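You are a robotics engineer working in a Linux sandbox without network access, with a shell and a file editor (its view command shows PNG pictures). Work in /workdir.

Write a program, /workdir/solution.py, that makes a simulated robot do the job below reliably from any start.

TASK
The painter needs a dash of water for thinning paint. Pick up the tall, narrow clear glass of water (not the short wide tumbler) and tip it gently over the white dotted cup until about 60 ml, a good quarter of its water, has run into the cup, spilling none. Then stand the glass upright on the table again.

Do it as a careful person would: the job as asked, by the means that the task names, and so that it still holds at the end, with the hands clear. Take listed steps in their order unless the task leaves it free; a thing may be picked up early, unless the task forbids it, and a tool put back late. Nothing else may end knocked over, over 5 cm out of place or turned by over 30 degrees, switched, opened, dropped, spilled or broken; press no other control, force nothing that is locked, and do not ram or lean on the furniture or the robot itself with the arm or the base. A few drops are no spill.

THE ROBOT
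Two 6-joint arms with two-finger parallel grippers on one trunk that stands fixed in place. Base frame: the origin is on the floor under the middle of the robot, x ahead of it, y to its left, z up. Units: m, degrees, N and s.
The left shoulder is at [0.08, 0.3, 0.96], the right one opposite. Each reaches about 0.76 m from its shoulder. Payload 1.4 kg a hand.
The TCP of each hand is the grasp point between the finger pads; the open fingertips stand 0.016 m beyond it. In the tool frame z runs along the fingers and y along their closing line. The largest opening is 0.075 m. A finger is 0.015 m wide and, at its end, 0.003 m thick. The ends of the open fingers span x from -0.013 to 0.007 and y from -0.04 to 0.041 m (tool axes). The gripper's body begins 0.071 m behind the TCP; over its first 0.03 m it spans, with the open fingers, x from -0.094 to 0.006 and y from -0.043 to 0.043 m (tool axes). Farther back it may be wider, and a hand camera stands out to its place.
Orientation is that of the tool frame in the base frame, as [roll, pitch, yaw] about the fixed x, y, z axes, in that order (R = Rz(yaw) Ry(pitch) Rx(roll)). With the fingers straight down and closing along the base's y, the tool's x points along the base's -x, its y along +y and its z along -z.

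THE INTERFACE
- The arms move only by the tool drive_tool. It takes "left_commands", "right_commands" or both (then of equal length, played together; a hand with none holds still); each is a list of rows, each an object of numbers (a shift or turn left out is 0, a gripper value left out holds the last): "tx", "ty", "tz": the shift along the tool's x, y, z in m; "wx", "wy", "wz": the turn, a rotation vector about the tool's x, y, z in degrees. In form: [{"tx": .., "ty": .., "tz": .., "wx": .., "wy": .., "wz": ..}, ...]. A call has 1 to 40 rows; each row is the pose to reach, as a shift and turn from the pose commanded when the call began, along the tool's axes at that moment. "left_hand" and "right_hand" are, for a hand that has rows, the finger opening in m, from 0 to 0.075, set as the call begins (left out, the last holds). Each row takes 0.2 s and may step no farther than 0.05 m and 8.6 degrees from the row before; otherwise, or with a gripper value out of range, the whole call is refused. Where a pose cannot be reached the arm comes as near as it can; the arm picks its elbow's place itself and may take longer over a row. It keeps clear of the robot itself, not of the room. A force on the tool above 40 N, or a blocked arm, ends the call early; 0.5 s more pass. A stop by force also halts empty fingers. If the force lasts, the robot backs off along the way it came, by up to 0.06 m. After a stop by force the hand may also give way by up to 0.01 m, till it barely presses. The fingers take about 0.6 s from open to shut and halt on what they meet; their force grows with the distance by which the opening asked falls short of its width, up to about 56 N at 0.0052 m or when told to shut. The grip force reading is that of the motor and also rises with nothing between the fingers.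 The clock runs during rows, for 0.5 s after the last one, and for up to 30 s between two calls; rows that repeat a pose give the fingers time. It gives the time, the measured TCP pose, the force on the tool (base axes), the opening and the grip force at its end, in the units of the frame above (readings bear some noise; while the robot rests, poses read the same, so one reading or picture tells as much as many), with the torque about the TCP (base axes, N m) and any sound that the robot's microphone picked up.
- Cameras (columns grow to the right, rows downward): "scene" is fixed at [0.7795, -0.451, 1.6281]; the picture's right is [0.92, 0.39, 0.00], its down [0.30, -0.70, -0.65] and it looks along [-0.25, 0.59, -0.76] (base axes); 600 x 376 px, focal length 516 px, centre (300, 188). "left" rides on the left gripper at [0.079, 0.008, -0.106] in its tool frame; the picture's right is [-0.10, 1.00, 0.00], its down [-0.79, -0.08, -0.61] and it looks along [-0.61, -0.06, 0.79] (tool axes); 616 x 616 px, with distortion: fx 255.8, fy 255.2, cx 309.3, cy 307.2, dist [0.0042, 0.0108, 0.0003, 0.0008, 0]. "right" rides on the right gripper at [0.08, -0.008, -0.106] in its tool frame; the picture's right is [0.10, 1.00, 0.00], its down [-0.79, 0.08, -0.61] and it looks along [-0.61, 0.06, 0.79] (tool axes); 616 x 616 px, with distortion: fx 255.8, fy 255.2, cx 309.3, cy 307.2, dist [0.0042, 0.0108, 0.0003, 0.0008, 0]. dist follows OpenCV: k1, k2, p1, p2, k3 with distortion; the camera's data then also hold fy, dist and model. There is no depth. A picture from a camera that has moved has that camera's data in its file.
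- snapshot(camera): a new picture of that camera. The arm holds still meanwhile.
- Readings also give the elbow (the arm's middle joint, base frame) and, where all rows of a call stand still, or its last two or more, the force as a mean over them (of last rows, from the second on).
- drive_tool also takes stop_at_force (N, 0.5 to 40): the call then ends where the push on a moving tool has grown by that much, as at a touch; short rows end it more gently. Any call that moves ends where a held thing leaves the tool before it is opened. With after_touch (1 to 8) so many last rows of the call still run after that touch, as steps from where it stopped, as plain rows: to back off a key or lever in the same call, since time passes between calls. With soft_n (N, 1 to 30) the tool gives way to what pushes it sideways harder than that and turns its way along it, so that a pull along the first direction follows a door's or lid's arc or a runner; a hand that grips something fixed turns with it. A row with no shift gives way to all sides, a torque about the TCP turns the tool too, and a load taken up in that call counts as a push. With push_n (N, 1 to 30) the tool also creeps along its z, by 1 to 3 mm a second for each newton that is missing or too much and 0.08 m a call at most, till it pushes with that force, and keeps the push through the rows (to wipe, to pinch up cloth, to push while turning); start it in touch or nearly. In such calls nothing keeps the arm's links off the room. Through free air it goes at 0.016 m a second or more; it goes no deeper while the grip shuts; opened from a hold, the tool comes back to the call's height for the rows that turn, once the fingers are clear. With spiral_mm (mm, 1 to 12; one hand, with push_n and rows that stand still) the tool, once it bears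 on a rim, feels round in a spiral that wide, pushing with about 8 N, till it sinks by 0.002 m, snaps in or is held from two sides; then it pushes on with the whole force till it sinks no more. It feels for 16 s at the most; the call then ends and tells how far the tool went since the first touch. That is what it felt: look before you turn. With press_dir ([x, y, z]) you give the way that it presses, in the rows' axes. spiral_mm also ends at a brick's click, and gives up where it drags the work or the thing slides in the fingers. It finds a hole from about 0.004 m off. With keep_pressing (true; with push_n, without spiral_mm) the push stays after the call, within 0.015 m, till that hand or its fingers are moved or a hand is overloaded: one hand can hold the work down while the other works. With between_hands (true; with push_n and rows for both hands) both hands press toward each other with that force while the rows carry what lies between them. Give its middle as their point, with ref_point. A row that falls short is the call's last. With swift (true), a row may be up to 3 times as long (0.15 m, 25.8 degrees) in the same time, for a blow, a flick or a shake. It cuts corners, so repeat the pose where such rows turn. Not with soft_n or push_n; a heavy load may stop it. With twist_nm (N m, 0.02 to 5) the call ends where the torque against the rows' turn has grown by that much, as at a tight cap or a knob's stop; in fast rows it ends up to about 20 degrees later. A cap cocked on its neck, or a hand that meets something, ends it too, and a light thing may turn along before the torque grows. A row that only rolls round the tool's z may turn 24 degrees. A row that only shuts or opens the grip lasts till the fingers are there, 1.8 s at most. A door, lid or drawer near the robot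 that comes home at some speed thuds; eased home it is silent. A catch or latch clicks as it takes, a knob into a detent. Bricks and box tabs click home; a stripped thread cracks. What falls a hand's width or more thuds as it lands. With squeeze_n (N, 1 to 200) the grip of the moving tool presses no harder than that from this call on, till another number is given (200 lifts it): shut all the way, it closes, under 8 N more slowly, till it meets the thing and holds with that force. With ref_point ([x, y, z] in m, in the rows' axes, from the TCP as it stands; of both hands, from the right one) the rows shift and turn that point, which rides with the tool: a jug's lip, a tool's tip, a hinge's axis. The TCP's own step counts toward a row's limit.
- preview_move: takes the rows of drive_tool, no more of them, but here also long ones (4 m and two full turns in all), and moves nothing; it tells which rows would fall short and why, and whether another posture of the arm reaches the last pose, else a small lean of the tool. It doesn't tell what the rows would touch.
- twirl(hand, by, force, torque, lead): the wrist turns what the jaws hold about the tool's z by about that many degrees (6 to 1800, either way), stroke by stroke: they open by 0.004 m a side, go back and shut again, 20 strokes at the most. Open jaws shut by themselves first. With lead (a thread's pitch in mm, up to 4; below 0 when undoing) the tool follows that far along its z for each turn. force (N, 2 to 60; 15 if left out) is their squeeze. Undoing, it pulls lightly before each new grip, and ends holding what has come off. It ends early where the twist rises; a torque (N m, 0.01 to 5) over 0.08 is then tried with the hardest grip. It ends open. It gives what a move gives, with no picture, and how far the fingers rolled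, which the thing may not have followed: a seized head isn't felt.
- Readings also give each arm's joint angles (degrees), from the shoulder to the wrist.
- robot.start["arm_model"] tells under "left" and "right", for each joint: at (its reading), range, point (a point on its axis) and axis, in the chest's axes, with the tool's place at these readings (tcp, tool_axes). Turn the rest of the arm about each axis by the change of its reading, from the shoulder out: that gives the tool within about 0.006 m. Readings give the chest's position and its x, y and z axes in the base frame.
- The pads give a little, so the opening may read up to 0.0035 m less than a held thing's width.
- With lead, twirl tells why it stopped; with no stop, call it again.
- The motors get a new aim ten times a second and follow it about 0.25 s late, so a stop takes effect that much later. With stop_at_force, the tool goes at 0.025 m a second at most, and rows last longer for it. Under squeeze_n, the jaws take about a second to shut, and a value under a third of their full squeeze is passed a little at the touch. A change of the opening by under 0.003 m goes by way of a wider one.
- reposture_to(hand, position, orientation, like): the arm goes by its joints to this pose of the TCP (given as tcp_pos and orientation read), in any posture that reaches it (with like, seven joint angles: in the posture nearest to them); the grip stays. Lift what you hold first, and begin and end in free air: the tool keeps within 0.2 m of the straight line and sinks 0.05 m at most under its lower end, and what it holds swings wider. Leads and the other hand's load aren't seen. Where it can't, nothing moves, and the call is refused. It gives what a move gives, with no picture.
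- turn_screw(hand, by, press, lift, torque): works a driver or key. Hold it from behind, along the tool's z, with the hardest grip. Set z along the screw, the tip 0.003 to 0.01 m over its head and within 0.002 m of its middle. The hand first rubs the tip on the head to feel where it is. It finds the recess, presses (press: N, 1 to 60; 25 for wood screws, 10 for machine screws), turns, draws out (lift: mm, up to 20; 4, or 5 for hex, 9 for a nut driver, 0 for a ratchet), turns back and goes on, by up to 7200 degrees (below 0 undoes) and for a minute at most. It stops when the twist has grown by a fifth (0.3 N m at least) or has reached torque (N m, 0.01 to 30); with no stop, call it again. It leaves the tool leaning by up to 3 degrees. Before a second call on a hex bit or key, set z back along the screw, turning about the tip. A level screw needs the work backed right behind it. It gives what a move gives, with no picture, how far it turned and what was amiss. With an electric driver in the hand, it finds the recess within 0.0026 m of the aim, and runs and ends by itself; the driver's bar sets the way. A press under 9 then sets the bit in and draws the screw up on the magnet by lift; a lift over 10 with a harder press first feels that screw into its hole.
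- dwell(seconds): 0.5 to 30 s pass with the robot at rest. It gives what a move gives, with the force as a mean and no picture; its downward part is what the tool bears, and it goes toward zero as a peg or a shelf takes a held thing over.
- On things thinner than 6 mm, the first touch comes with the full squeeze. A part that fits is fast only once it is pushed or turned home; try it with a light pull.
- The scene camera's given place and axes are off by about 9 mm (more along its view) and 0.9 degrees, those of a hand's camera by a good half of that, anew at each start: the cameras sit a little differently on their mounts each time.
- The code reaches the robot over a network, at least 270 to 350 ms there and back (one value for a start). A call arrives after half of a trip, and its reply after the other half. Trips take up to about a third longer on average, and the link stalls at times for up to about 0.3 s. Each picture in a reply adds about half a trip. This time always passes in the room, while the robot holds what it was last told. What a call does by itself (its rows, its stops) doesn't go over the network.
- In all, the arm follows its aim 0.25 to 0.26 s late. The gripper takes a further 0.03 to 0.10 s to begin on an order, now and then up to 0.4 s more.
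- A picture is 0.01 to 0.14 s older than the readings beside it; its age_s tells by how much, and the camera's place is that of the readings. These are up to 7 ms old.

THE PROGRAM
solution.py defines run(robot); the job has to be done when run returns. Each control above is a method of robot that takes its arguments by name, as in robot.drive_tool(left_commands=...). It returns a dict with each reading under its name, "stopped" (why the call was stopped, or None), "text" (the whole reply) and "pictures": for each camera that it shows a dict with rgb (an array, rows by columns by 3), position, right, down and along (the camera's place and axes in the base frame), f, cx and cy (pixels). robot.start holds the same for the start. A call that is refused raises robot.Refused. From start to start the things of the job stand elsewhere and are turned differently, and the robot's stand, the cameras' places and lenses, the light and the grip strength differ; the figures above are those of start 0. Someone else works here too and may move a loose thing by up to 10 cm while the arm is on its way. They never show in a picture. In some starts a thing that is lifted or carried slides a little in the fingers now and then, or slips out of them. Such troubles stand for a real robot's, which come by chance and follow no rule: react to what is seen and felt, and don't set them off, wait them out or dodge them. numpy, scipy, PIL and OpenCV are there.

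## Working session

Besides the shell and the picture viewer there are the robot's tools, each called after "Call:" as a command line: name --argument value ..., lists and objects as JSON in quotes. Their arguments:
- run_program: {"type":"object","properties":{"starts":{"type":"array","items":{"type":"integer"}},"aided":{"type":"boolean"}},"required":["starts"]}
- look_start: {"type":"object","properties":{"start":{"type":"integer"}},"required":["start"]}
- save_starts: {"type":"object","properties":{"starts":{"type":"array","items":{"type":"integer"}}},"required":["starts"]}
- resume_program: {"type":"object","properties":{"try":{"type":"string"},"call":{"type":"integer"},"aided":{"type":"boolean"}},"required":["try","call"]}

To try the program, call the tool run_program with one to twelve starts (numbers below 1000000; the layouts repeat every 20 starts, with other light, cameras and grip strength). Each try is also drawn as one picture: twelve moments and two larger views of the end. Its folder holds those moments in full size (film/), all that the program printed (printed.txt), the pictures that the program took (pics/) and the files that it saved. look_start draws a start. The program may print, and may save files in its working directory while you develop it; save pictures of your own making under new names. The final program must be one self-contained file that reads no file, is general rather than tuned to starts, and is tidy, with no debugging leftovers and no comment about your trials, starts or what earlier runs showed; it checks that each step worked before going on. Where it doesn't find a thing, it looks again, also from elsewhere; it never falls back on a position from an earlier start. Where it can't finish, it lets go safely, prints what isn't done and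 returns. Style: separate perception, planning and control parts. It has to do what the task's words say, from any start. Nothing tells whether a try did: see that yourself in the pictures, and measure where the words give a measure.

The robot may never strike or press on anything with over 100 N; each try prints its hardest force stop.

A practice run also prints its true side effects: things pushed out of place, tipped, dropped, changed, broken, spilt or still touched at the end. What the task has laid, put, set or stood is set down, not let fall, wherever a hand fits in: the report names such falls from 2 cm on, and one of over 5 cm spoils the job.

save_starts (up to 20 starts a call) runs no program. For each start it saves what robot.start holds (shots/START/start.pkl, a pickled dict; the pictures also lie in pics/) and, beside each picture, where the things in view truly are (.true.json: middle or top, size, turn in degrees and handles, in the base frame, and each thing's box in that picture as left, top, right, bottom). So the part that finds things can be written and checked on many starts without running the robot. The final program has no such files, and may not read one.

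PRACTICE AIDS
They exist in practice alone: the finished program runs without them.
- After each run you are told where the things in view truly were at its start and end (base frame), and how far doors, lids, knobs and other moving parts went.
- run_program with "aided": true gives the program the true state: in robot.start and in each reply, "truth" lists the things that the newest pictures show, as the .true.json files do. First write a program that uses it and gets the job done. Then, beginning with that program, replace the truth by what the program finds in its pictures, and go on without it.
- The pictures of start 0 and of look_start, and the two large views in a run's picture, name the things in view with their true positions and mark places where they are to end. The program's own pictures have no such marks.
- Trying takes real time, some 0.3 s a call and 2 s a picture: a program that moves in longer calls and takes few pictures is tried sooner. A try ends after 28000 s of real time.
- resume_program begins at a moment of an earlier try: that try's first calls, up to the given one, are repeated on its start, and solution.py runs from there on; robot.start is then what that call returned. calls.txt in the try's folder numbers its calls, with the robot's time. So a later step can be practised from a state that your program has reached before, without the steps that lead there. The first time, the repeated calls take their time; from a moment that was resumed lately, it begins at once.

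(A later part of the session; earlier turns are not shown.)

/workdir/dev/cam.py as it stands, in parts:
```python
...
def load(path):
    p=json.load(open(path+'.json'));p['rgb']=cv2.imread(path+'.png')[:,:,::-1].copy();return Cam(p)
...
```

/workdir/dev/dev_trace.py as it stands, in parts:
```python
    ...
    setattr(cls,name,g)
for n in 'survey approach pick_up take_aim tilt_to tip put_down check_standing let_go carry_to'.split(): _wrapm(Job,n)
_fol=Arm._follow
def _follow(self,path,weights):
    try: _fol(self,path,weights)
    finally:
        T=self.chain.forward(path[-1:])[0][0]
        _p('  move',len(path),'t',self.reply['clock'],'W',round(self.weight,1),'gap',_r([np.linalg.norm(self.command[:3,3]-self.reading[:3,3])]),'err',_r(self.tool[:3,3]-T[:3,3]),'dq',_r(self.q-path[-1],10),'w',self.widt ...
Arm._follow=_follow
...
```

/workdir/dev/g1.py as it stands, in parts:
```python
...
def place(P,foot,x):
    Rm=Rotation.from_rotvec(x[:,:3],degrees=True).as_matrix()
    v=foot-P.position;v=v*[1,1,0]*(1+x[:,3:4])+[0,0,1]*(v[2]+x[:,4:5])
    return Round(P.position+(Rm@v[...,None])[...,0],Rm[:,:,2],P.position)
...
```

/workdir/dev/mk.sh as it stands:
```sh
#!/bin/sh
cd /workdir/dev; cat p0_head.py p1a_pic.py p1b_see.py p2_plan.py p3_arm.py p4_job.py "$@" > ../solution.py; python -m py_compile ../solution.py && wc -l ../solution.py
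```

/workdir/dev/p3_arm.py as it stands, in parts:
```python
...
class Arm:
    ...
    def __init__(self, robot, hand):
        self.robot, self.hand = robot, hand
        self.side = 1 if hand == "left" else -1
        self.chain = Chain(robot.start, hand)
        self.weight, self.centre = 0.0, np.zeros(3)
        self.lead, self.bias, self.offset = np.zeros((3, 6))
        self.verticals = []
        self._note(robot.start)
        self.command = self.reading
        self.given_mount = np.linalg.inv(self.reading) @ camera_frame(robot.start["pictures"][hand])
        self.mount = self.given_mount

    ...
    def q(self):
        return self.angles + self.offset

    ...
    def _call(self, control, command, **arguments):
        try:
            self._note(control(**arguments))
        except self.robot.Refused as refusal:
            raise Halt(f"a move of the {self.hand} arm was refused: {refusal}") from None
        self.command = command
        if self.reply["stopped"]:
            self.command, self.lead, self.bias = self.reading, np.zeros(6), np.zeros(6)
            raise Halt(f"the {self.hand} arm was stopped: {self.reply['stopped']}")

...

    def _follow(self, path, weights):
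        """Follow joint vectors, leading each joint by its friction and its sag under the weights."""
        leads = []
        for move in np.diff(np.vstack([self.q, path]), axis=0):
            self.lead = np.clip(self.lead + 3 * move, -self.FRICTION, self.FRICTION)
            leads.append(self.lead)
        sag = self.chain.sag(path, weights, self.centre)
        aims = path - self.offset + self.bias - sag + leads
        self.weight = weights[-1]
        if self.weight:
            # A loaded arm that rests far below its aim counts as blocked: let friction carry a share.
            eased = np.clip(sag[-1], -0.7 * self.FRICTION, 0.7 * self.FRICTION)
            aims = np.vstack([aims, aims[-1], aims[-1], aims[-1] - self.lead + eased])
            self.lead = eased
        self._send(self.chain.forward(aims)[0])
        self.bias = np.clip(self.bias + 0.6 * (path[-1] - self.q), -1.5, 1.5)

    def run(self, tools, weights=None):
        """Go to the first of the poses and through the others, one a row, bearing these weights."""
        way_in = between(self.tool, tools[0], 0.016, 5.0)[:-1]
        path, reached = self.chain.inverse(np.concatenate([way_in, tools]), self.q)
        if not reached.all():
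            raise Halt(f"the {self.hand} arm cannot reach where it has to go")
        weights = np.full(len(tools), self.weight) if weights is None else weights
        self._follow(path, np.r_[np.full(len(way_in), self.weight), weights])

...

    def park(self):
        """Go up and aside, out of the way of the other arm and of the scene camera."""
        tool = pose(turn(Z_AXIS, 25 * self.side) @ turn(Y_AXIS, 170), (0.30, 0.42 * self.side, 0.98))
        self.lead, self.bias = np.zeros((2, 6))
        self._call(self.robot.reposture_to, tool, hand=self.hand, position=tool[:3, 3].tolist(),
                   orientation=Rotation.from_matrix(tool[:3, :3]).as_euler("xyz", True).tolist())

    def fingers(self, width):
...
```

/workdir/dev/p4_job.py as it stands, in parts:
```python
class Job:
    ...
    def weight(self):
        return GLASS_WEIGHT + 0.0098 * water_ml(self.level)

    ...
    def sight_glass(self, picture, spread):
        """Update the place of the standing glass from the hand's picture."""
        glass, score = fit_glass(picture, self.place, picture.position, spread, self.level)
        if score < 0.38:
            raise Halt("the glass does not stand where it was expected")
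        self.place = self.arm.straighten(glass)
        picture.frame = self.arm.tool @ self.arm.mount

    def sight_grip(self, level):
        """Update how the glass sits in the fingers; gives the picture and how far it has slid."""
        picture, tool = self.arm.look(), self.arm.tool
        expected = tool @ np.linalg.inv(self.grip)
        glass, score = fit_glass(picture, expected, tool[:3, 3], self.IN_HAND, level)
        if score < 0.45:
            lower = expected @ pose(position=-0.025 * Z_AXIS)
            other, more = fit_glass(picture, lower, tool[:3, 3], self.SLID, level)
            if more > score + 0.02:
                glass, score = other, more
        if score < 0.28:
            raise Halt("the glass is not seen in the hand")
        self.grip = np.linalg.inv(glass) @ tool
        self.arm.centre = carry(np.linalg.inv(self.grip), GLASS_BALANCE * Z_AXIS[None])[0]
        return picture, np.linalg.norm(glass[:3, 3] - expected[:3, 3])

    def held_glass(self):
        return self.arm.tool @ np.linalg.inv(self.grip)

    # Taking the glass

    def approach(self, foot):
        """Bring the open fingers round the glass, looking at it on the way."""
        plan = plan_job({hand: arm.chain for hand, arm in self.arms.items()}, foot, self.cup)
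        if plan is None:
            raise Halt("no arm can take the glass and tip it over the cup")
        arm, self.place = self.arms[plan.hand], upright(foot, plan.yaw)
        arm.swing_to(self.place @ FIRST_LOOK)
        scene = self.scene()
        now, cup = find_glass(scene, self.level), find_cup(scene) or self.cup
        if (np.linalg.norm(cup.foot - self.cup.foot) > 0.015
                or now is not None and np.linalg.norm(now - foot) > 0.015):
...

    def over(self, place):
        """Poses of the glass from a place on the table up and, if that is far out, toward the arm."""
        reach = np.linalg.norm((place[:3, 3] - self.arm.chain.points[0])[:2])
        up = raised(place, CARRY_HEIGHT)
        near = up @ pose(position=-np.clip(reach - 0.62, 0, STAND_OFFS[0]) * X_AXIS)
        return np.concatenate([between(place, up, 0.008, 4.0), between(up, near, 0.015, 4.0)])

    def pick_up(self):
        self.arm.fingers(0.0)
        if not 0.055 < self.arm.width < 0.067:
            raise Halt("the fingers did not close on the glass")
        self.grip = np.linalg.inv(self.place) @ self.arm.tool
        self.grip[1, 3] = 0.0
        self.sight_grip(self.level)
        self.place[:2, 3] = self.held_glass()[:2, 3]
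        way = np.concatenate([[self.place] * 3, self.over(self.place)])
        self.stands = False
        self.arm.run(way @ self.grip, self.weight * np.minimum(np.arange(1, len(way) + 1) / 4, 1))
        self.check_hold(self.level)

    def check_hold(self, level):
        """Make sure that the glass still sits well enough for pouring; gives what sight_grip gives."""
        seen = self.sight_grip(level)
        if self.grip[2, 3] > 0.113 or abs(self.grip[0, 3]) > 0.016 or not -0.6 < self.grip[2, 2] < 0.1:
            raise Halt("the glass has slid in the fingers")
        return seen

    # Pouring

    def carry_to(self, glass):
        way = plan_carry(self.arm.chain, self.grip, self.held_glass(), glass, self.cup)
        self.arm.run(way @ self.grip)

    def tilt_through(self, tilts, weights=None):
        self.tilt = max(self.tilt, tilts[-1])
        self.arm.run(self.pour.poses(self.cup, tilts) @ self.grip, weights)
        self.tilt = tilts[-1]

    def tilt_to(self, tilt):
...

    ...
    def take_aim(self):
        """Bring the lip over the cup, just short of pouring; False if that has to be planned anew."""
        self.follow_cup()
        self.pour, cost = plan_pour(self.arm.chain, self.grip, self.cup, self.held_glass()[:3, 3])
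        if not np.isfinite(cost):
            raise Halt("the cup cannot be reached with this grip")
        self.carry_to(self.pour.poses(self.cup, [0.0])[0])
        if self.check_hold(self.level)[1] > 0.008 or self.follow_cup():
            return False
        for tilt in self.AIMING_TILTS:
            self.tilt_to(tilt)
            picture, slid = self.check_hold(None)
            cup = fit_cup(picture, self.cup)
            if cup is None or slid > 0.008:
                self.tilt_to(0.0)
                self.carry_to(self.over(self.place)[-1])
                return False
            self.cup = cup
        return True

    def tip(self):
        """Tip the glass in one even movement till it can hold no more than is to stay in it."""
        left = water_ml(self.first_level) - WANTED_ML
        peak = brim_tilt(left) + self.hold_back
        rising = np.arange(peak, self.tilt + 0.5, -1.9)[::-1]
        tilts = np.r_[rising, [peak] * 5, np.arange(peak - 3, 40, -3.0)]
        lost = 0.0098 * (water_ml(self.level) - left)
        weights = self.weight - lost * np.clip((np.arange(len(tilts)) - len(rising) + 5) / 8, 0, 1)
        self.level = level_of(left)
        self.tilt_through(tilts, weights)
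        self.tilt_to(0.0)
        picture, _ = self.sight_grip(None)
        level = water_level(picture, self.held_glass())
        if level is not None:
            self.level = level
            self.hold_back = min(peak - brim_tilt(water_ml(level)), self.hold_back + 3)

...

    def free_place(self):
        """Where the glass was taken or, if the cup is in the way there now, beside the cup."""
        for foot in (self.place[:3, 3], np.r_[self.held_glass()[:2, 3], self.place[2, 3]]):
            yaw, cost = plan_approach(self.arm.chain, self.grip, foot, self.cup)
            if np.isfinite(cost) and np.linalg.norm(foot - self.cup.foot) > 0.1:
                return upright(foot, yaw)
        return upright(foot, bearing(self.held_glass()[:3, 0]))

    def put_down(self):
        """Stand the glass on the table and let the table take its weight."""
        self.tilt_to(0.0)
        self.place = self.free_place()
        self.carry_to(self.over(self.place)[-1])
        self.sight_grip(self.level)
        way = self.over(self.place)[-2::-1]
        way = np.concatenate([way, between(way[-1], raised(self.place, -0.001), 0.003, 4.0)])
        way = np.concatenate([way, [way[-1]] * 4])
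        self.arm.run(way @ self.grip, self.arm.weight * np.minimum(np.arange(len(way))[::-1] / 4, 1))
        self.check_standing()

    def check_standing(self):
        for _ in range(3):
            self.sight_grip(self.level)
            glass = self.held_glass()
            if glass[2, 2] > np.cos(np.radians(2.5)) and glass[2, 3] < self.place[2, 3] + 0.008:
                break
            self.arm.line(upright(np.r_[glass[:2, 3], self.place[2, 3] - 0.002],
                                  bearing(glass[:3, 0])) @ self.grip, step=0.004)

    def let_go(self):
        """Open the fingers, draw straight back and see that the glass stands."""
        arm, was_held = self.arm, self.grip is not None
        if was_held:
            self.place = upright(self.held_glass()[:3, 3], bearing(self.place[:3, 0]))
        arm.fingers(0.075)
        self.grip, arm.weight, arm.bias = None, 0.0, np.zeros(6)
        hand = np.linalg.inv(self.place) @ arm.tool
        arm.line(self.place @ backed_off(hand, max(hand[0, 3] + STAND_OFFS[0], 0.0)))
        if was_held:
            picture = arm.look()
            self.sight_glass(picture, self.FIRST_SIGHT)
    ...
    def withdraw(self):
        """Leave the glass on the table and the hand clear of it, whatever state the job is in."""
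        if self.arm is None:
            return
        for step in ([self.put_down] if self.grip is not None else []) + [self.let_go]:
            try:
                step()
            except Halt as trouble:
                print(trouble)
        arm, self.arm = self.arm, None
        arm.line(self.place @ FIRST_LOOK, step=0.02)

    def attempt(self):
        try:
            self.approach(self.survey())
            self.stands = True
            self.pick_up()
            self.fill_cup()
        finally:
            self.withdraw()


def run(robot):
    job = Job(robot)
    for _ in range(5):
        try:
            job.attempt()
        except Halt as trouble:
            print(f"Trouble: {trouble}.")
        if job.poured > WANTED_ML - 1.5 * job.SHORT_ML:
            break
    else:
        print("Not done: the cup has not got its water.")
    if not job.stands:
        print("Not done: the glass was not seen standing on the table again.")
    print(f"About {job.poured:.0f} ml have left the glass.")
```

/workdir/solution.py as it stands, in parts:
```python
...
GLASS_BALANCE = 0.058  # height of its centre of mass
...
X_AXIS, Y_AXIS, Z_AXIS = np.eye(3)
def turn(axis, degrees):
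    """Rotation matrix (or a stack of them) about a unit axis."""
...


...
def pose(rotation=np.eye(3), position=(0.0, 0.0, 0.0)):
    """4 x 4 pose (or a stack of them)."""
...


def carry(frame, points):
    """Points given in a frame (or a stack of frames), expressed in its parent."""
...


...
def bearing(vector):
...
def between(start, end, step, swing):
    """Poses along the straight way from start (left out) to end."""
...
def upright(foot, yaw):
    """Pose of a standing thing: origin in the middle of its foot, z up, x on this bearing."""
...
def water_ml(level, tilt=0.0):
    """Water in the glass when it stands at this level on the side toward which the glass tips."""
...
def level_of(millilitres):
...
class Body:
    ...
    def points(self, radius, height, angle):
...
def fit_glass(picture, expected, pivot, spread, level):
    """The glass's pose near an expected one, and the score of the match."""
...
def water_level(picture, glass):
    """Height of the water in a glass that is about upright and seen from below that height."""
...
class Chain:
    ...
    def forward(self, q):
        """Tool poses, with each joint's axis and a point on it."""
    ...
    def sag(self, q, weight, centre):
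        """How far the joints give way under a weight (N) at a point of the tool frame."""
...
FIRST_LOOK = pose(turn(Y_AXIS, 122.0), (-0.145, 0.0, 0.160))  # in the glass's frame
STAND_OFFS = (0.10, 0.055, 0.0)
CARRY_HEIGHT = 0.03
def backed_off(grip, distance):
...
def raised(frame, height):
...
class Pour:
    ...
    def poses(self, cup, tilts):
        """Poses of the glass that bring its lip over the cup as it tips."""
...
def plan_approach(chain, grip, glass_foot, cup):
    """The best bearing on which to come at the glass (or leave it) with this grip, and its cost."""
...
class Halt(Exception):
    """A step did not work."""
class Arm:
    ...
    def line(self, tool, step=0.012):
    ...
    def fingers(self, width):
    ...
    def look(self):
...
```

```bash
cd /workdir; for d in 005_start21 005_start26 005_start35 005_start38 006_start38 007_start38 008_start24; do echo == $d; grep -i -B4 -A1 blocked runs/$d/printed.txt | cut -c1-200 | head -24; done; sed -n 1,40p dev/e5.py
```

```text
== 005_start21
    self._send(self.chain.forward(aims)[0])
    ~~~~~~~~~~^^^^^^^^^^^^^^^^^^^^^^^^^^^^^
  File "solution.py", line 340, in _send
    raise Halt(f"the {self.hand} arm was stopped: {self.reply['stopped']}")
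<run_path>.Halt: the right arm was stopped: stopped in row 7 (right hand): the arm was blocked; the commanded pose is now the measured one
== 005_start26
    self._send(self.chain.forward(aims)[0])
    ~~~~~~~~~~^^^^^^^^^^^^^^^^^^^^^^^^^^^^^
  File "solution.py", line 340, in _send
    raise Halt(f"the {self.hand} arm was stopped: {self.reply['stopped']}")
<run_path>.Halt: the right arm was stopped: stopped in row 4 (right hand): the arm was blocked; the commanded pose is now the measured one
== 005_start35
    self._send(self.chain.forward(aims)[0])
    ~~~~~~~~~~^^^^^^^^^^^^^^^^^^^^^^^^^^^^^
  File "solution.py", line 340, in _send
    raise Halt(f"the {self.hand} arm was stopped: {self.reply['stopped']}")
<run_path>.Halt: the right arm was stopped: stopped in row 4 (right hand): the arm was blocked; the commanded pose is now the measured one
== 005_start38
    self._send(self.chain.forward(aims)[0])
    ~~~~~~~~~~^^^^^^^^^^^^^^^^^^^^^^^^^^^^^
  File "solution.py", line 340, in _send
    raise Halt(f"the {self.hand} arm was stopped: {self.reply['stopped']}")
<run_path>.Halt: the left arm was stopped: stopped in row 4 (left hand): the arm was blocked; the commanded pose is now the measured one
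== 006_start38
4 dev [12.8 -5.4 53.9] 56 8.1 dq [ 0.1 -1.8 -1.4 -4.8  0.1 -0.1] up 3 [-7.2, 2.8, -1.7]
5 the left arm was stopped: stopped in row 3 (left hand): the arm was blocked; the commanded pose is now the measured one
halt dev [16.  -5.9 70.9] 73 10.7 dq [-0.  -2.6 -1.3 -6.7  0.1 -0.2] up 0 [2.8, -0.7, 0.7]
== 007_start38
the left arm was stopped: stopped in row 8 (left hand): the arm was blocked; the commanded pose is now the measured one
halt t 22.8 dev 102 14.6 up 1 [1.1, -0.1, -0.3]
== 008_start24
0.65 out dt 1.4 dev 53 8.7 dq [-0.9 -2.5 -5.3] F [-7.7, 5.2, -5.7]
0.65 down dt 2.2 dev 52 9.3 dq [-1.6 -0.6 -7.2] F [0.3, -0.8, -2.6]
0.65 still dt 1.7 dev 53 9.4 dq [-1.6 -0.6 -7.2] F [-0.5, -0.3, -2.3]
0.65 up dt 1.7 dev 80 11.4 dq [-3.2 -2.7 -5.5] F [-0.4, -0.4, -8.3]
0.65 still BLOCKED  stopped in row 4 (l dt 2.2
0.68 out dt 1.9 dev 64 9.2 dq [-2.  -2.5 -4.7] F [-11.9, 9.5, -7.8]
0.68 down dt 1.7 dev 58 9.3 dq [-1.9 -1.2 -6.2] F [1.6, -1.0, -1.1]
0.68 still dt 1.7 dev 59 9.3 dq [-1.9 -1.3 -6.1] F [-0.3, 0.0, -2.5]
0.68 up dt 1.7 dev 92 11.8 dq [-4.1 -3.1 -4.6] F [-7.0, 5.0, -8.3]
0.68 still BLOCKED  stopped in row 4 (l dt 2.1
0.7 out dt 2.0 dev 67 9.9 dq [-1.8 -2.7 -5.4] F [0.1, 0.8, -3.9]
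0.7 down dt 2.3 dev 61 9.3 dq [-2.  -1.4 -5.8] F [-6.5, 5.9, -3.4]
0.7 still dt 1.7 dev 60 9.3 dq [-2.  -1.4 -5.9] F [-0.4, 1.6, -2.6]
0.7 up dt 1.7 dev 86 11.3 dq [-3.6 -2.8 -4.9] F [-4.7, 4.1, -9.3]
0.7 still BLOCKED  stopped in row 4 (l dt 2.4
0.72 out dt 1.7 dev 64 9.3 dq [-2.4 -1.5 -5.5] F [-18.2, 13.4, -8.2]
0.72 down BLOCKED  stopped in row 5 (l dt 2.4
0.72 still dt 1.7 dev 53 7.7 dq [ -6.   -2.7 -11.7] F [1.4, -2.0, -2.6]
def run(robot):
    np.set_printoptions(precision=1,suppress=True,linewidth=200)
    A=Arm(robot,'left');A._note(robot.start);A.command=A.chain.forward(np.array([QC]))[0][0]
    A.centre=np.array([.025,0,.005]);A.weight=5.0
    f=open('out.txt','w')
    def rep(tag,t0):
        T=A.command
        print(tag,'dt',round(A.reply['clock']-t0,1),'dev',round(np.linalg.norm(T[:3,3]-A.tool[:3,3])*1000),round(np.linalg.norm(rotvec(T[:3,:3]@A.tool[:3,:3].T)),1),'dq',(A.dbg['qc']-A.q)[1:4],'F',A.reply['left_wrist_force'],file=f)
    def T(r,z,p=15):
        return upright(np.array([.06,.3,.76+z])+r*heading(-38.),-38.)@side_grip(p,0.085)
    def go(tag,fn):
        t0=A.reply['clock']
        try: fn();rep(tag,t0)
        except Halt as e:
            print(tag,'BLOCKED',str(e)[25:45],'dt',round(A.reply['clock']-t0,1),file=f);A.command=A.reply and A.tool
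            q=A.q-A.chain.sag(A.q[None],4.0,A.centre)[0];A.command=A.chain.forward(q[None])[0][0]
    go('up',lambda:A.line(T(.55,.16)))
    for r in (.58,.62,.65,.68,.70,.72):
        go(f'{r} out',lambda:A.line(T(r,.16)))
        go(f'{r} down',lambda:A.line(T(r,.14),step=.005))
        go(f'{r} still',lambda:A.fingers(0.0))
        go(f'{r} up',lambda:A.line(T(r,.16),step=.005))
        go(f'{r} still',lambda:A.fingers(0.0))
    f.close();print(open('out.txt').read())
```

```bash
cd /workdir; cut -c1-200 runs/006_start38/printed.txt | tail -22; echo; cut -c1-200 runs/007_start38/printed.txt | tail -40; echo; cut -c1-200 runs/008_start24/printed.txt | head -14; cat dev/e3.py | tail -25;  cat dev/e4.py | tail -30
```

```text
4 dev [12.8 -5.4 53.9] 56 8.1 dq [ 0.1 -1.8 -1.4 -4.8  0.1 -0.1] up 3 [-7.2, 2.8, -1.7]
5 the left arm was stopped: stopped in row 3 (left hand): the arm was blocked; the commanded pose is now the measured one
halt dev [16.  -5.9 70.9] 73 10.7 dq [-0.  -2.6 -1.3 -6.7  0.1 -0.2] up 0 [2.8, -0.7, 0.7]

the left arm was stopped: stopped in row 8 (left hand): the arm was blocked; the commanded pose is now the measured one
halt t 22.8 dev 102 14.6 up 1 [1.1, -0.1, -0.3]

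up dt 2.9 dev 59 9.9 dq [-2.9 -0.9 -6. ] F [4.4, -2.1, -7.0]
0.58 out dt 1.5 dev 57 9.1 dq [-1.1 -2.8 -5.2] F [-6.3, 6.2, -6.3]
0.58 down dt 1.7 dev 50 9.0 dq [-1.  -1.6 -6.5] F [0.6, -0.1, -5.1]
0.58 still dt 1.8 dev 51 9.1 dq [-1.1 -1.5 -6.6] F [-0.1, 0.0, -2.4]
0.58 up dt 1.8 dev 70 10.2 dq [-2.6 -3.1 -4.5] F [1.0, 0.0, -8.1]
0.58 still dt 1.7 dev 70 10.2 dq [-2.6 -3.  -4.6] F [0.0, -0.3, -8.3]
0.62 out dt 1.5 dev 58 9.2 dq [-1.4 -2.5 -5.3] F [-5.5, 4.4, -5.0]
0.62 down dt 1.7 dev 54 9.4 dq [-1.2 -1.7 -6.5] F [4.3, -2.7, -2.2]
0.62 still dt 1.8 dev 54 9.4 dq [-1.2 -1.7 -6.4] F [-0.3, 0.2, -2.0]
0.62 up dt 1.6 dev 78 11.3 dq [-3.4 -2.3 -5.7] F [-7.4, 4.2, -8.4]
0.62 still dt 1.7 dev 75 11.1 dq [-3.3 -1.9 -5.8] F [0.5, -0.3, -6.4]
0.65 out dt 1.4 dev 53 8.7 dq [-0.9 -2.5 -5.3] F [-7.7, 5.2, -5.7]
0.65 down dt 2.2 dev 52 9.3 dq [-1.6 -0.6 -7.2] F [0.3, -0.8, -2.6]
0.65 still dt 1.7 dev 53 9.4 dq [-1.6 -0.6 -7.2] F [-0.5, -0.3, -2.3]
    G=upright(g,P.yaw)
    at=lambda d,z=0: G@pose(position=(-d,0,z))@P.grip
    A.swing_to(at(0.13,0.09));note(A,'far',[P.hand])
    A.line(at(0.10,0.01));tr=note(A,'pre',[P.hand,'scene'])
    g,cup=gc(tr);G=upright(g,P.yaw)
    A.line(at(0.10,0.0));
    A.line(at(0.055),step=0.01);note(A,'near',[P.hand])
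    A.line(at(0.0),step=0.01);note(A,'at',[P.hand])
    A.fingers(0.0);tr=note(A,'grip',[P.hand,'scene'])
    g,cup=gc(tr);G=upright(g,P.yaw)
    X=np.linalg.inv(G)@A.tool;A.centre=np.linalg.inv(X)[:3]@(0,0,0.058,1)
    A.run(np.repeat(A.tool[None],4,0),weight=5.0,learn=False)
    A.line(G@pose(position=(0,0,0.035))@X,step=0.01);tr=note(A,'lift',[P.hand],X=X)
    A.line(P.pour.poses(cup,[0])[0]@X);tr=note(A,'t0',[P.hand,'scene'])
    cup=gc(tr)[1]
    A.run(P.pour.poses(cup,np.arange(3,31,3))@X);note(A,'t30',[P.hand])
    A.run(P.pour.poses(cup,np.arange(32,46,2))@X);note(A,'t44',[P.hand])
    A.run(P.pour.poses(cup,np.arange(45,56,2))@X);note(A,'t55',[P.hand,'scene'])
    A.run(P.pour.poses(cup,np.linspace(55,70,9)[1:])@X);note(A,'t70',[P.hand])
    A.run(P.pour.poses(cup,np.linspace(70,0,25)[1:])@X,weight=4.4);note(A,'b0',[P.hand,'scene'])
    A.line(G@pose(position=(0,0,0.03))@X);note(A,'back',[P.hand])
    A.line(G@X,step=0.005,learn=False)
    A.run(np.repeat((G@X)[None],4,0),weight=0.0,learn=False);note(A,'down',[P.hand])
    A.fingers(0.075)
    A.line(at(0.09,0.01),step=0.01);note(A,'away',[P.hand,'scene'])
def run(robot):
    np.set_printoptions(precision=1,suppress=True,linewidth=200)
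    A=Arm(robot,'left');A._note(robot.start);A.command=A.chain.forward(np.array([QC]))[0][0]
    A.centre=np.array([.025,0,.005]);T0=A.tool;q0=A.q.copy()
    def rep(tag):
        T=A.command
        print(tag,'t',A.reply['clock'],'dev',round(np.linalg.norm(T[:3,3]-A.tool[:3,3])*1000),round(np.linalg.norm(rotvec(T[:3,:3]@A.tool[:3,:3].T)),1),'up',round((A.tool[2,3]-T0[2,3])*1000),A.reply['left_wrist_force'])
    def cmd(z,W):
        q=A.chain.inverse((pose(position=(0,0,z))@T0)[None],q0)[0]
        return A.chain.forward(q-A.chain.sag(q,W,A.centre))[0][0]
    try:
        A._send(np.array([cmd(0,W) for W in (1.5,3,4.5)]+[cmd(z,6) for z in (.01,.02,.03,.04)]+[cmd(.04,4.2)]));rep('lift')
        for W in (4.2,4.6,5,5.4,5.8,6.2,6.6,7,7.4):
            A._send(np.array([cmd(.04,W)]*5));rep(W)
    except Halt as e:
        print(e);rep('halt')
```

```bash
cd /workdir; cat dev/mont.py; python3 -c "
import pickle,sys
sys.path.insert(0,'dev')
L=pickle.load(open('runs/009_start38/log.pkl','rb'))
print(L[21]['truth'])
"; grep -E "^tip|water_level" -A0 runs/009_start24/trace.txt; grep -B8 -A6 "^tip" runs/009_start24/trace.txt | cut -c1-200
```

```text
import cv2,sys,numpy as np
def mont(ims,cols,out='/tmp/a.png',scale=1):
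    ims=[cv2.resize(i,None,fx=scale,fy=scale,interpolation=cv2.INTER_AREA if scale<1 else cv2.INTER_CUBIC) for i in ims]
    h=max(i.shape[0] for i in ims);w=max(i.shape[1] for i in ims)
    ims=[cv2.copyMakeBorder(i,0,h-i.shape[0],0,w-i.shape[1],cv2.BORDER_CONSTANT) for i in ims]
    while len(ims)%cols: ims.append(ims[0]*0)
    cv2.imwrite(out,np.vstack([np.hstack(ims[k:k+cols]) for k in range(0,len(ims),cols)]))
if __name__=='__main__':
    cols=int(sys.argv[1]);sc=float(sys.argv[2])
    mont([cv2.imread(f) for f in sys.argv[3:]],cols,scale=sc)
{'tall glass': {'name': 'tall glass', 'centre': [0.603, 0.152, 0.891], 'size': [0.064, 0.062, 0.15], 'yaw': -135.0, 'tilt': 52, 'foot_top_z': [0.811, 0.971]}, 'dotted coffee cup': {'name': 'dotted coffee cup', 'centre': [0.596, 0.25, 0.798], 'size': [0.099, 0.129, 0.076], 'yaw': -66.0, 'tilt': 0, 'foot_top_z': [0.76, 0.836]}}
    water_level 0.66 96.5
--
    water_level 0.57 96.8
--
    water_level 0.68 96.4
--
tip
--
    water_level 0.58 75.3
--
    water_level 0.77 75.0
  pic 11 left off 0,0,1,7,2,-10 tall 582,86,880 35 dott 609,207,798 0
    fit_glass 0.56 s0.56 d 0,0,0 lean [-0.4 -0.1] tilt 34.7 foot 577,46,823
    fit_cup 0.51 d 6,6,-2
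tilt_to 52.0
  move 6 t 71.6 W 5.0 gap 47 err 1,1,1 dq -1,-1,-4,6,0,-1 w 0.0617 
  pic 12 left off 0,0,1,7,2,-10 tall 592,115,892 52 dott 609,207,798 0
    fit_glass 0.52 s0.52 d -1,0,1 lean [-0.1 -0.1] tilt 51.9 foot 583,60,849
    fit_cup 0.58 d -1,0,-1
tip
  move 25 t 81.3 W 4.4 gap 42 err 1,4,0 dq -4,0,1,-2,1,-1 w 0.0617 
tilt_to 0.0
  move 14 t 85.7 W 4.4 gap 35 err 0,-2,0 dq 1,0,-2,3,-4,1 w 0.0614 
  pic 13 left off 0,0,1,7,2,-10 tall 587,87,862 1 dott 609,207,798 0
    fit_glass 0.54 s0.55 d -1,0,-1 lean [-0.6 -0.3] tilt 0.5 foot 586,87,793
    water_level 0.58 75.3
```

View /workdir/runs/009_start38/v21_left.png

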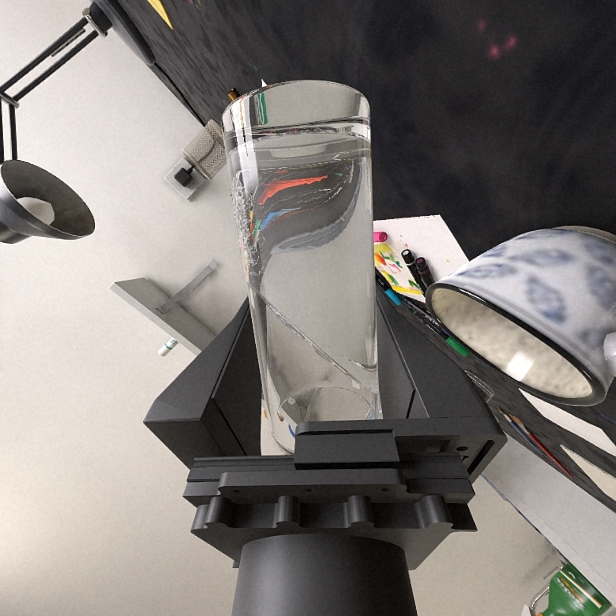

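```bash
cd /workdir/dev; python3 - <<'E'
import re
s=open('p3_arm.py').read()
s=s.replace('''    def _follow(self, path, weights):
        """Follow joint vectors, leading each joint by its friction and its sag under the weights."""''','''    def _follow(self, path, weights, rest=True):
        """Follow joint vectors, leading each joint by its friction and its sag under the weights."""''')
s=s.replace('''        if self.weight:
            # A loaded''','''        if self.weight and rest:
            # A loaded''')
s=s.replace('''    def run(self, tools, weights=None):''','''    def run(self, tools, weights=None, rest=True):''')
s=s.replace('''np.full(len(way_in), self.weight), weights])''','''np.full(len(way_in), self.weight), weights], rest)''')
s=s.replace('''    def park(self):
        """Go up and aside, out of the way of the other arm and of the scene camera."""
        tool = pose(turn(Z_AXIS, 25 * self.side) @ turn(Y_AXIS, 170), (0.30, 0.42 * self.side, 0.98))
        self.lead, self.bias = np.zeros((2, 6))
        self._call(self.robot.reposture_to, tool, hand=self.hand, position=tool[:3, 3].tolist(),
                   orientation=Rotation.from_matrix(tool[:3, :3]).as_euler("xyz", True).tolist())
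''','''    def _aim_anew(self, tool, **options):
        self.lead, self.bias = np.zeros((2, 6))
        self._call(self.robot.reposture_to, tool, hand=self.hand, position=tool[:3, 3].tolist(),
                   orientation=Rotation.from_matrix(tool[:3, :3]).as_euler("xyz", True).tolist(),
                   **options)
        self.adrift = False

    def park(self):
        """Go up and aside, out of the way of the other arm and of the scene camera."""
        self._aim_anew(pose(turn(Z_AXIS, 25 * self.side) @ turn(Y_AXIS, 170),
                            (0.30, 0.42 * self.side, 0.98)))

    def stay(self, weight):
        """Aim anew at the present pose, bearing this weight: after a stop the aim is not known."""
        aim = self.angles - self.chain.sag(self.q[None], weight, self.centre)
        self.weight = weight
        self._aim_anew(self.chain.forward(aim)[0][0], like=self.reply[f"{self.hand}_joint angles"])
''')
s=s.replace('''            self.command, self.lead, self.bias = self.reading, np.zeros(6), np.zeros(6)
''','''            self.command, self.adrift = self.reading, True
''')
s=s.replace('''        self.verticals = []
''','''        self.verticals = []
        self.adrift = False  # a stop has changed the aim
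''')
open('p3_arm.py','w').write(s)

s=open('p4_job.py').read()
s=s.replace('''        way = np.concatenate([[self.place] * 3, self.over(self.place)])
        self.stands = False
        self.arm.run(way @ self.grip, self.weight * np.minimum(np.arange(1, len(way) + 1) / 4, 1))
        self.check_hold(self.level)
''','''        way = np.concatenate([[self.place] * 3, self.over(self.place)])
        self.stands = False
        self.arm.run(way @ self.grip, self.weight * np.minimum(np.arange(1, len(way) + 1) / 4, 1))
        self.check_hold(self.level)
''')
s=s.replace('''    def tilt_through(self, tilts, weights=None):
        self.tilt = max(self.tilt, tilts[-1])
        self.arm.run(self.pour.poses(self.cup, tilts) @ self.grip, weights)
''','''    def tilt_through(self, tilts, weights=None, rest=True):
        self.tilt = max(self.tilt, tilts[-1])
        self.arm.run(self.pour.poses(self.cup, tilts) @ self.grip, weights, rest)
''')
s=s.replace('''        tilts = np.r_[rising, [peak] * 5, np.arange(peak - 3, 40, -3.0)]
        lost = 0.0098 * (water_ml(self.level) - left)
        weights = self.weight - lost * np.clip((np.arange(len(tilts)) - len(rising) + 5) / 8, 0, 1)
        self.level = level_of(left)
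        self.tilt_through(tilts, weights)
        self.tilt_to(0.0)
''','''        full, self.level = self.weight, level_of(left)
        self.tilt_through(rising, np.interp(rising, (peak - 8, peak + 3), (full, self.weight)), rest=False)
        falling = np.r_[[peak] * 2, np.arange(peak - 3, 0, -3.0), 0.0]
        self.tilt_through(falling, np.full(len(falling), self.weight))
''')
s=s.replace('''        for step in ([self.put_down] if self.grip is not None else []) + [self.let_go]:
            try:
                step()
''','''        for step in ([self.put_down] * 2 if self.grip is not None else []) + [self.let_go]:
            try:
                self.recover()
                step()
''')
s=s.replace('''    def put_down(self):
        """Stand the glass on the table and let the table take its weight."""
        self.tilt_to(0.0)
''','''    def recover(self):
        """After a stop, hold the arm where it has come to rest."""
        if self.arm.adrift:
            borne = self.grip is not None and self.held_glass()[2, 3] > self.place[2, 3] + 0.008
            self.arm.stay(self.weight if borne else 0.0)

    def put_down(self):
        """Stand the glass on the table and let the table take its weight."""
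        if not self.arm.weight:
            return self.check_standing()
        self.tilt_to(0.0)
''')
open('p4_job.py','w').write(s)

s=open('dev_trace.py').read()
s=s.replace('''def _follow(self,path,weights):
    try: _fol(self,path,weights)''','''def _follow(self,path,weights,rest=True):
    try: _fol(self,path,weights,rest)''')
s=s.replace("""'w',self.width,self.reply['stopped'] or '')""","""'w',self.width,self.reply['stopped'] or '',_tilts(self),self.reply.get('sound') or '')
def _true_tilt(v):
    e=v['foot_top_z'][1]-v['foot_top_z'][0]
    ts=np.arange(v['tilt']-.6,v['tilt']+.6,.05);ex=.15*np.cos(np.radians(ts))+(.0297+.0316)*np.sin(np.radians(ts))
    return ts[np.argmin(np.abs(ex-e))]
def _tilts(arm):
    J=_JOB[0]
    if J.grip is None or J.tilt<30: return ''
    t=[x for x in arm.reply.get('truth') or [] if x['name']=='tall glass']
    return f'TILT want {J.tilt:.1f} est {np.degrees(np.arccos(J.held_glass()[2,2])):.1f} '+(f"true {t[0]['tilt']} {_true_tilt(t[0]):.1f}" if t else '')+f" {list(arm.reply.get('pictures') or [])}\"""")
s=s.replace("'survey approach pick_up take_aim tilt_to tip put_down check_standing let_go carry_to'","'survey approach pick_up take_aim tilt_to tip put_down check_standing let_go carry_to recover'")
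open('dev_trace.py','w').write(s)
E
./mk.sh dev_trace.py; python3 -c "import ast;ast.parse(open('/workdir/solution.py').read())"; grep -n "_tilts" -A3 dev_trace.py | head -30
```

```text
1180 ../solution.py
32:        _p('  move',len(path),'t',self.reply['clock'],'W',round(self.weight,1),'gap',_r([np.linalg.norm(self.command[:3,3]-self.reading[:3,3])]),'err',_r(self.tool[:3,3]-T[:3,3]),'dq',_r(self.q-path[-1],10),'w',self.width,self.reply['stopped'] or '',_tilts(self),self.reply.get('sound') or '')
33-def _true_tilt(v):
34-    e=v['foot_top_z'][1]-v['foot_top_z'][0]
35-    ts=np.arange(v['tilt']-.6,v['tilt']+.6,.05);ex=.15*np.cos(np.radians(ts))+(.0297+.0316)*np.sin(np.radians(ts))
--
37:def _tilts(arm):
38-    J=_JOB[0]
39-    if J.grip is None or J.tilt<30: return ''
40-    t=[x for x in arm.reply.get('truth') or [] if x['name']=='tall glass']
```

Call:
run_program --starts '[38]' --aided true

```text
start 38: the program ran to its end; ended at 110 s after 38 calls; force stops 0; side effects: none; picture: runs/010_start38/film.png
truly, at the start (base frame, m): tall glass middle [0.747, 0.027, 0.835], turned -158.0 degrees; dotted coffee cup middle [0.596, 0.25, 0.798], turned -66.0 degrees; painting table top [0.87, 0.25, 0.76], turned -90.0 degrees; title card middle [0.725, -0.325, 0.762], its own corners [[0.685, -0.263, 0.76], [0.689, -0.39, 0.76], [0.765, -0.387, 0.76], [0.761, -0.26, 0.76]], 100% lying open; eraser middle [0.75, -0.22, 0.766], turned -164.0 degrees; daisy sketch card middle [0.74, -0.135, 0.762], its own corners [[0.691, -0.094, 0.76], [0.684, -0.167, 0.76], [0.789, -0.176, 0.76], [0.795, -0.103, 0.76]], 100% lying open; ink pad middle [0.76, -0.475, 0.768], turned -90.0 degrees; plum paint marker middle [0.794, 0.313, 0.767], turned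 -125.0 degrees; white paint marker middle [0.808, 0.299, 0.768], turned -155.0 degrees; plum marker cap middle [0.813, 0.357, 0.769], turned -126.0 degrees; white marker cap middle [0.825, 0.344, 0.769], turned -155.0 degrees; stained backing sheet middle [0.826, 0.28, 0.76], its own corners [[0.716, 0.385, 0.76], [0.694, 0.205, 0.761], [0.937, 0.175, 0.761], [0.959, 0.356, 0.76]], 100% lying open
truly, at the end (base frame, m): tall glass middle [0.746, 0.028, 0.835], turned -158.0 degrees; dotted coffee cup middle [0.596, 0.25, 0.798], turned -66.0 degrees; painting table top [0.87, 0.25, 0.76], turned -90.0 degrees; paper test strip middle [0.812, 0.069, 0.761], its own corners [[0.799, 0.148, 0.76], [0.804, -0.01, 0.76], [0.826, -0.009, 0.76], [0.82, 0.148, 0.76]], 100% lying open; pink marker cap middle [0.828, 0.211, 0.768], turned 147.0 degrees; pink paint marker middle [0.856, 0.161, 0.766], turned -110.0 degrees; daisy sketch card middle [0.74, -0.135, 0.762], its own corners [[0.691, -0.094, 0.76], [0.684, -0.167, 0.76], [0.789, -0.176, 0.76], [0.795, -0.103, 0.76]], 100% lying open; yellow paint marker middle [0.893, 0.106, 0.767], turned -123.0 degrees; white paint marker middle [0.808, 0.299, 0.768], turned -155.0 degrees; plum paint marker middle [0.794, 0.313, 0.767], turned -125.0 degrees; orange paint marker middle [0.898, 0.056, 0.767], turned -123.0 degrees; stained backing sheet middle [0.826, 0.28, 0.76], its own corners [[0.716, 0.385, 0.76], [0.694, 0.205, 0.761], [0.937, 0.175, 0.761], [0.959, 0.356, 0.76]], 100% lying open; red paint marker middle [0.925, 0.125, 0.767], turned -126.0 degrees; orange marker cap middle [0.924, 0.097, 0.767], turned -123.0 degrees; yellow marker cap middle [0.92, 0.146, 0.767], turned -123.0 degrees; gold marker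 cap middle [0.902, -0.046, 0.768], turned -124.0 degrees
About 54 ml have left the glass.
```

```bash
cd /workdir; grep -vE "^ +(fit_|find_|mount|pic)" runs/010_start38/trace.txt | cut -c1-200
```

```text
survey
approach
    plan_job 0.53 left h0.089 yaw -22 cost 3.5
  move 16 t 10.8 W 0.0 gap 3 err -1,-3,0 dq 3,1,0,-2,1,2 w 0.075   
  move 7 t 19.2 W 0.0 gap 3 err 0,2,1 dq -2,-2,1,3,1,-3 w 0.075   
    water_level 0.62 96.6
  move 5 t 23.8 W 0.0 gap 8 err 0,1,0 dq 0,-1,-1,7,1,0 w 0.075   
    water_level 0.64 96.6
  move 1 t 27.4 W 0.0 gap 6 err 0,0,0 dq 0,1,-1,1,1,1 w 0.075   
    water_level 0.64 96.5
  move 5 t 31.7 W 0.0 gap 9 err 0,0,0 dq -1,0,2,-4,-3,1 w 0.075   
    water_level 0.70 96.5
pick_up
  move 14 t 43.0 W 5.0 gap 60 err -2,0,-7 dq 0,5,3,-1,-2,0 w 0.0614   
take_aim
carry_to
  move 9 t 50.9 W 5.0 gap 46 err 0,0,-3 dq 0,3,0,-1,1,-2 w 0.0614   
tilt_to 35.0
  move 12 t 59.5 W 5.0 gap 54 err 0,0,-1 dq 1,2,-1,1,3,1 w 0.0614  TILT want 35.0 est 34.9 true 35 34.4 [] 
tilt_to 52.0
  move 6 t 66.8 W 5.0 gap 51 err 0,1,3 dq 0,-4,0,2,4,2 w 0.0614  TILT want 52.0 est 52.0 true 52 51.4 [] 
tip
  move 10 t 73.7 W 4.6 gap 45 err 1,1,2 dq -2,-1,-2,-1,-4,-4 w 0.0614  TILT want 71.0 est 70.8 true 70 69.4 [] 
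  move 26 t 80.5 W 4.4 gap 37 err -2,0,0 dq 0,-3,2,7,0,4 w 0.0614  TILT want 71.0 est 0.4 true 1 0.9 [] 
    water_level 0.44 77.5
recover
put_down
tilt_to 0.0
carry_to
  move 9 t 86.8 W 4.4 gap 47 err 0,-1,2 dq 2,0,2,-9,2,-1 w 0.0614   
  move 17 t 93.8 W 0.0 gap 8 err 0,1,1 dq -2,-2,3,0,-5,2 w 0.0614   
check_standing
recover
put_down
check_standing
recover
let_go
  move 9 t 103.9 W 0.0 gap 10 err -1,0,-2 dq 0,2,3,-6,-1,1 w 0.075   
    water_level 0.70 77.1
  move 6 t 109.5 W 0.0 gap 9 err 0,1,1 dq 0,-2,0,3,1,-1 w 0.075   
```

```bash
cd /workdir/dev; python3 - <<'E'
s=open('p4_job.py').read()
a=s.index('    def sight_grip(self, level):');b=s.index('    # Taking the glass')
s=s[:a]+'''    def sight_grip(self, level):
        """Update how the glass sits in the fingers; gives the picture and how far it has slid."""
        picture, tool = self.arm.look(), self.arm.tool
        expected = self.held_glass()
        glass, score = fit_glass(picture, expected, tool[:3, 3], self.IN_HAND, level)
        if score < 0.45:
            lower = expected @ pose(position=-0.025 * Z_AXIS)
            other, more = fit_glass(picture, lower, tool[:3, 3], self.SLID, level)
            if more > score + 0.02:
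                glass, score = other, more
        if score < 0.28:
            return picture, np.inf
        self.grip = np.linalg.inv(glass) @ tool
        self.arm.centre = carry(np.linalg.inv(self.grip), GLASS_BALANCE * Z_AXIS[None])[0]
        return picture, np.linalg.norm(glass[:3, 3] - expected[:3, 3])

    def held_glass(self):
        return self.arm.tool @ np.linalg.inv(self.grip)

    def under_hand(self):
        """The place on the table under the held glass."""
        glass = self.held_glass()
        return upright(np.r_[glass[:2, 3], self.place[2, 3]], bearing(glass[:3, 0]))

    def in_hand(self):
        return self.grip is not None and 0.055 < self.arm.width < 0.067

    def in_air(self):
        return self.in_hand() and self.held_glass()[2, 3] > self.place[2, 3] + 0.008

'''+s[b:]
a=s.index('    def over(self, place):');b=s.index('    # Pouring')
s=s[:a]+'''    def over(self, place):
        """Pose of the glass over a place on the table or, if that is far out, nearer to the arm."""
        reach = np.linalg.norm((place[:3, 3] - self.arm.chain.points[0])[:2])
        return place @ pose(position=(-np.clip(reach - 0.62, 0, STAND_OFFS[0]), 0.0, CARRY_HEIGHT))

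    def pick_up(self):
        self.arm.fingers(0.0)
        self.grip = np.linalg.inv(self.place) @ self.arm.tool
        self.grip[1, 3] = 0.0
        self.check_hold(self.level)
        self.place = self.under_hand()
        way = [self.place] * 3 + [*between(self.place, raised(self.place, CARRY_HEIGHT), 0.008, 4.0)]
        weights = self.weight * np.minimum(np.arange(1, len(way) + 1) / 4, 1)
        self.stands = False
        self.arm.run(way @ self.grip, weights, rest=False)
        self.check_hold(self.level)
        self.carry_to(self.over(self.place))

    def check_hold(self, level):
        """Make sure that the glass sits well enough for pouring; gives what sight_grip gives."""
        picture, slid = self.sight_grip(level)
        if not self.in_hand() or np.isinf(slid):
            raise Halt("the glass is not in the hand")
        if self.grip[2, 3] > 0.113 or abs(self.grip[0, 3]) > 0.016 or not -0.6 < self.grip[2, 2] < 0.1:
            raise Halt("the glass has slid in the fingers")
        return picture, slid

'''+s[b:]
s=s.replace("self.carry_to(self.over(self.place)[-1])\n                return False","self.carry_to(self.over(self.place))\n                return False")
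a=s.index('    def free_place(self):');b=s.index('    def attempt(self):')
s=s[:a]+'''    def free_place(self):
        """Where the glass was taken or, if the cup is in the way there now, where it is."""
        for foot in (self.place[:3, 3], self.under_hand()[:3, 3]):
            yaw, cost = plan_approach(self.arm.chain, self.grip, foot, self.cup)
            if np.isfinite(cost) and np.linalg.norm(foot - self.cup.foot) > 0.1:
                return upright(foot, yaw)
        return self.under_hand()

    def lower(self):
        """Carry the glass back, lower it and let the table take its weight."""
        self.tilt_to(0.0)
        self.place = self.free_place()
        self.carry_to(self.over(self.place))
        self.sight_grip(self.level)
        corners = [self.over(self.place)] + [raised(self.place, z) for z in (CARRY_HEIGHT, 0.008, -0.001)]
        way = [glass for start, end, step in zip(corners, corners[1:], (0.015, 0.008, 0.003))
               for glass in between(start, end, step, 4.0)]
        way += way[-1:] * 4
        self.arm.run(way @ self.grip, self.arm.weight * np.minimum(np.arange(len(way))[::-1] / 4, 1))

    def put_down(self):
        """Stand the glass on the table and see that it is down and upright."""
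        if self.in_air():
            self.lower()
        for _ in range(4):
            if not self.in_hand():
                return
            self.sight_grip(self.level)
            leans = self.held_glass()[2, 2] < np.cos(np.radians(2.5))
            if not (self.arm.weight or leans or self.in_air()):
                return
            self.arm.weight = 0.0
            self.arm.line(raised(self.under_hand(), -0.002) @ self.grip, step=0.004)

    def let_go(self):
        """Open the fingers, draw straight back and see that the glass stands."""
        arm = self.arm
        if self.grip is not None:
            self.place = self.under_hand()
        self.grip, self.tilt, arm.weight, arm.bias = None, 0.0, 0.0, np.zeros(6)
        arm.fingers(0.075)
        hand = np.linalg.inv(self.place) @ arm.tool
        arm.line(self.place @ backed_off(hand, max(hand[0, 3] + STAND_OFFS[0], 0.0)))
        if not self.stands:
            picture = arm.look()
            self.sight_glass(picture, self.FIRST_SIGHT)
            self.level = water_level(picture, self.place) or self.level
            self.stands = True

    def back_away(self):
        self.arm.line(self.place @ FIRST_LOOK, step=0.02)

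    def withdraw(self):
        """Leave the glass on the table and the hand clear of it, whatever state the job is in."""
        for step in (self.put_down, self.let_go, self.back_away):
            for _ in range(2):
                try:
                    if self.arm.adrift:
                        self.arm.stay(self.weight if self.in_air() else 0.0)
                    step()
                    break
                except Halt as trouble:
                    print(f"Trouble: {trouble}.")
        self.arm = None

'''+s[b:]
s=s.replace('''        finally:
            self.withdraw()
''','''        except Halt as trouble:
            print(f"Trouble: {trouble}.")
        if self.arm:
            self.withdraw()
''')
s=s.replace('''        try:
            job.attempt()
        except Halt as trouble:
            print(f"Trouble: {trouble}.")
        if job.poured''','''        job.attempt()
        if job.poured''')
open('p4_job.py','w').write(s)
s=open('dev_trace.py').read()
s=s.replace("put_down check_standing let_go carry_to recover","put_down lower let_go carry_to back_away")
s=s.replace("""f"true {t[0]['tilt']} {_true_tilt(t[0]):.1f}" if t else '')+f" {list(arm.reply.get('pictures') or [])}\"""","""f"true {t[0]['tilt']}" if t else '')""")
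s=s.replace("if J.grip is None or J.tilt<30: return ''","if J.grip is None or arm.weight==0 or J.held_glass()[2,2]>.9: return ''")
s+='''
_print=print
def print(*a,**k):
    _print(*a,**k)
    if 'file' not in k: _print('PRINT',*a,file=_F,flush=True)
'''
open('dev_trace.py','w').write(s)
E
./mk.sh dev_trace.py; python3 -c "import ast;ast.parse(open('/workdir/solution.py').read())"; cat > sm.sh <<'E'
#!/bin/bash
# short summary of traces
for d in "$@"; do echo "== $d: $(grep -m1 plan_job $d/trace.txt | cut -c18-) maxgap $(grep -o 'gap [0-9]*' $d/trace.txt | cut -c5- | sort -n | tail -1) levels $(grep water_level $d/trace.txt | awk '{printf "%s ",$3}')"; grep -E "PRINT|stopped" $d/trace.txt | cut -c1-170; grep TILT $d/trace.txt | sed -E 's/.* t ([0-9.]+) .*TILT/\1/' | tr '\n' ';'; echo; done
E
chmod +x sm.sh
```

```text
1195 ../solution.py
```

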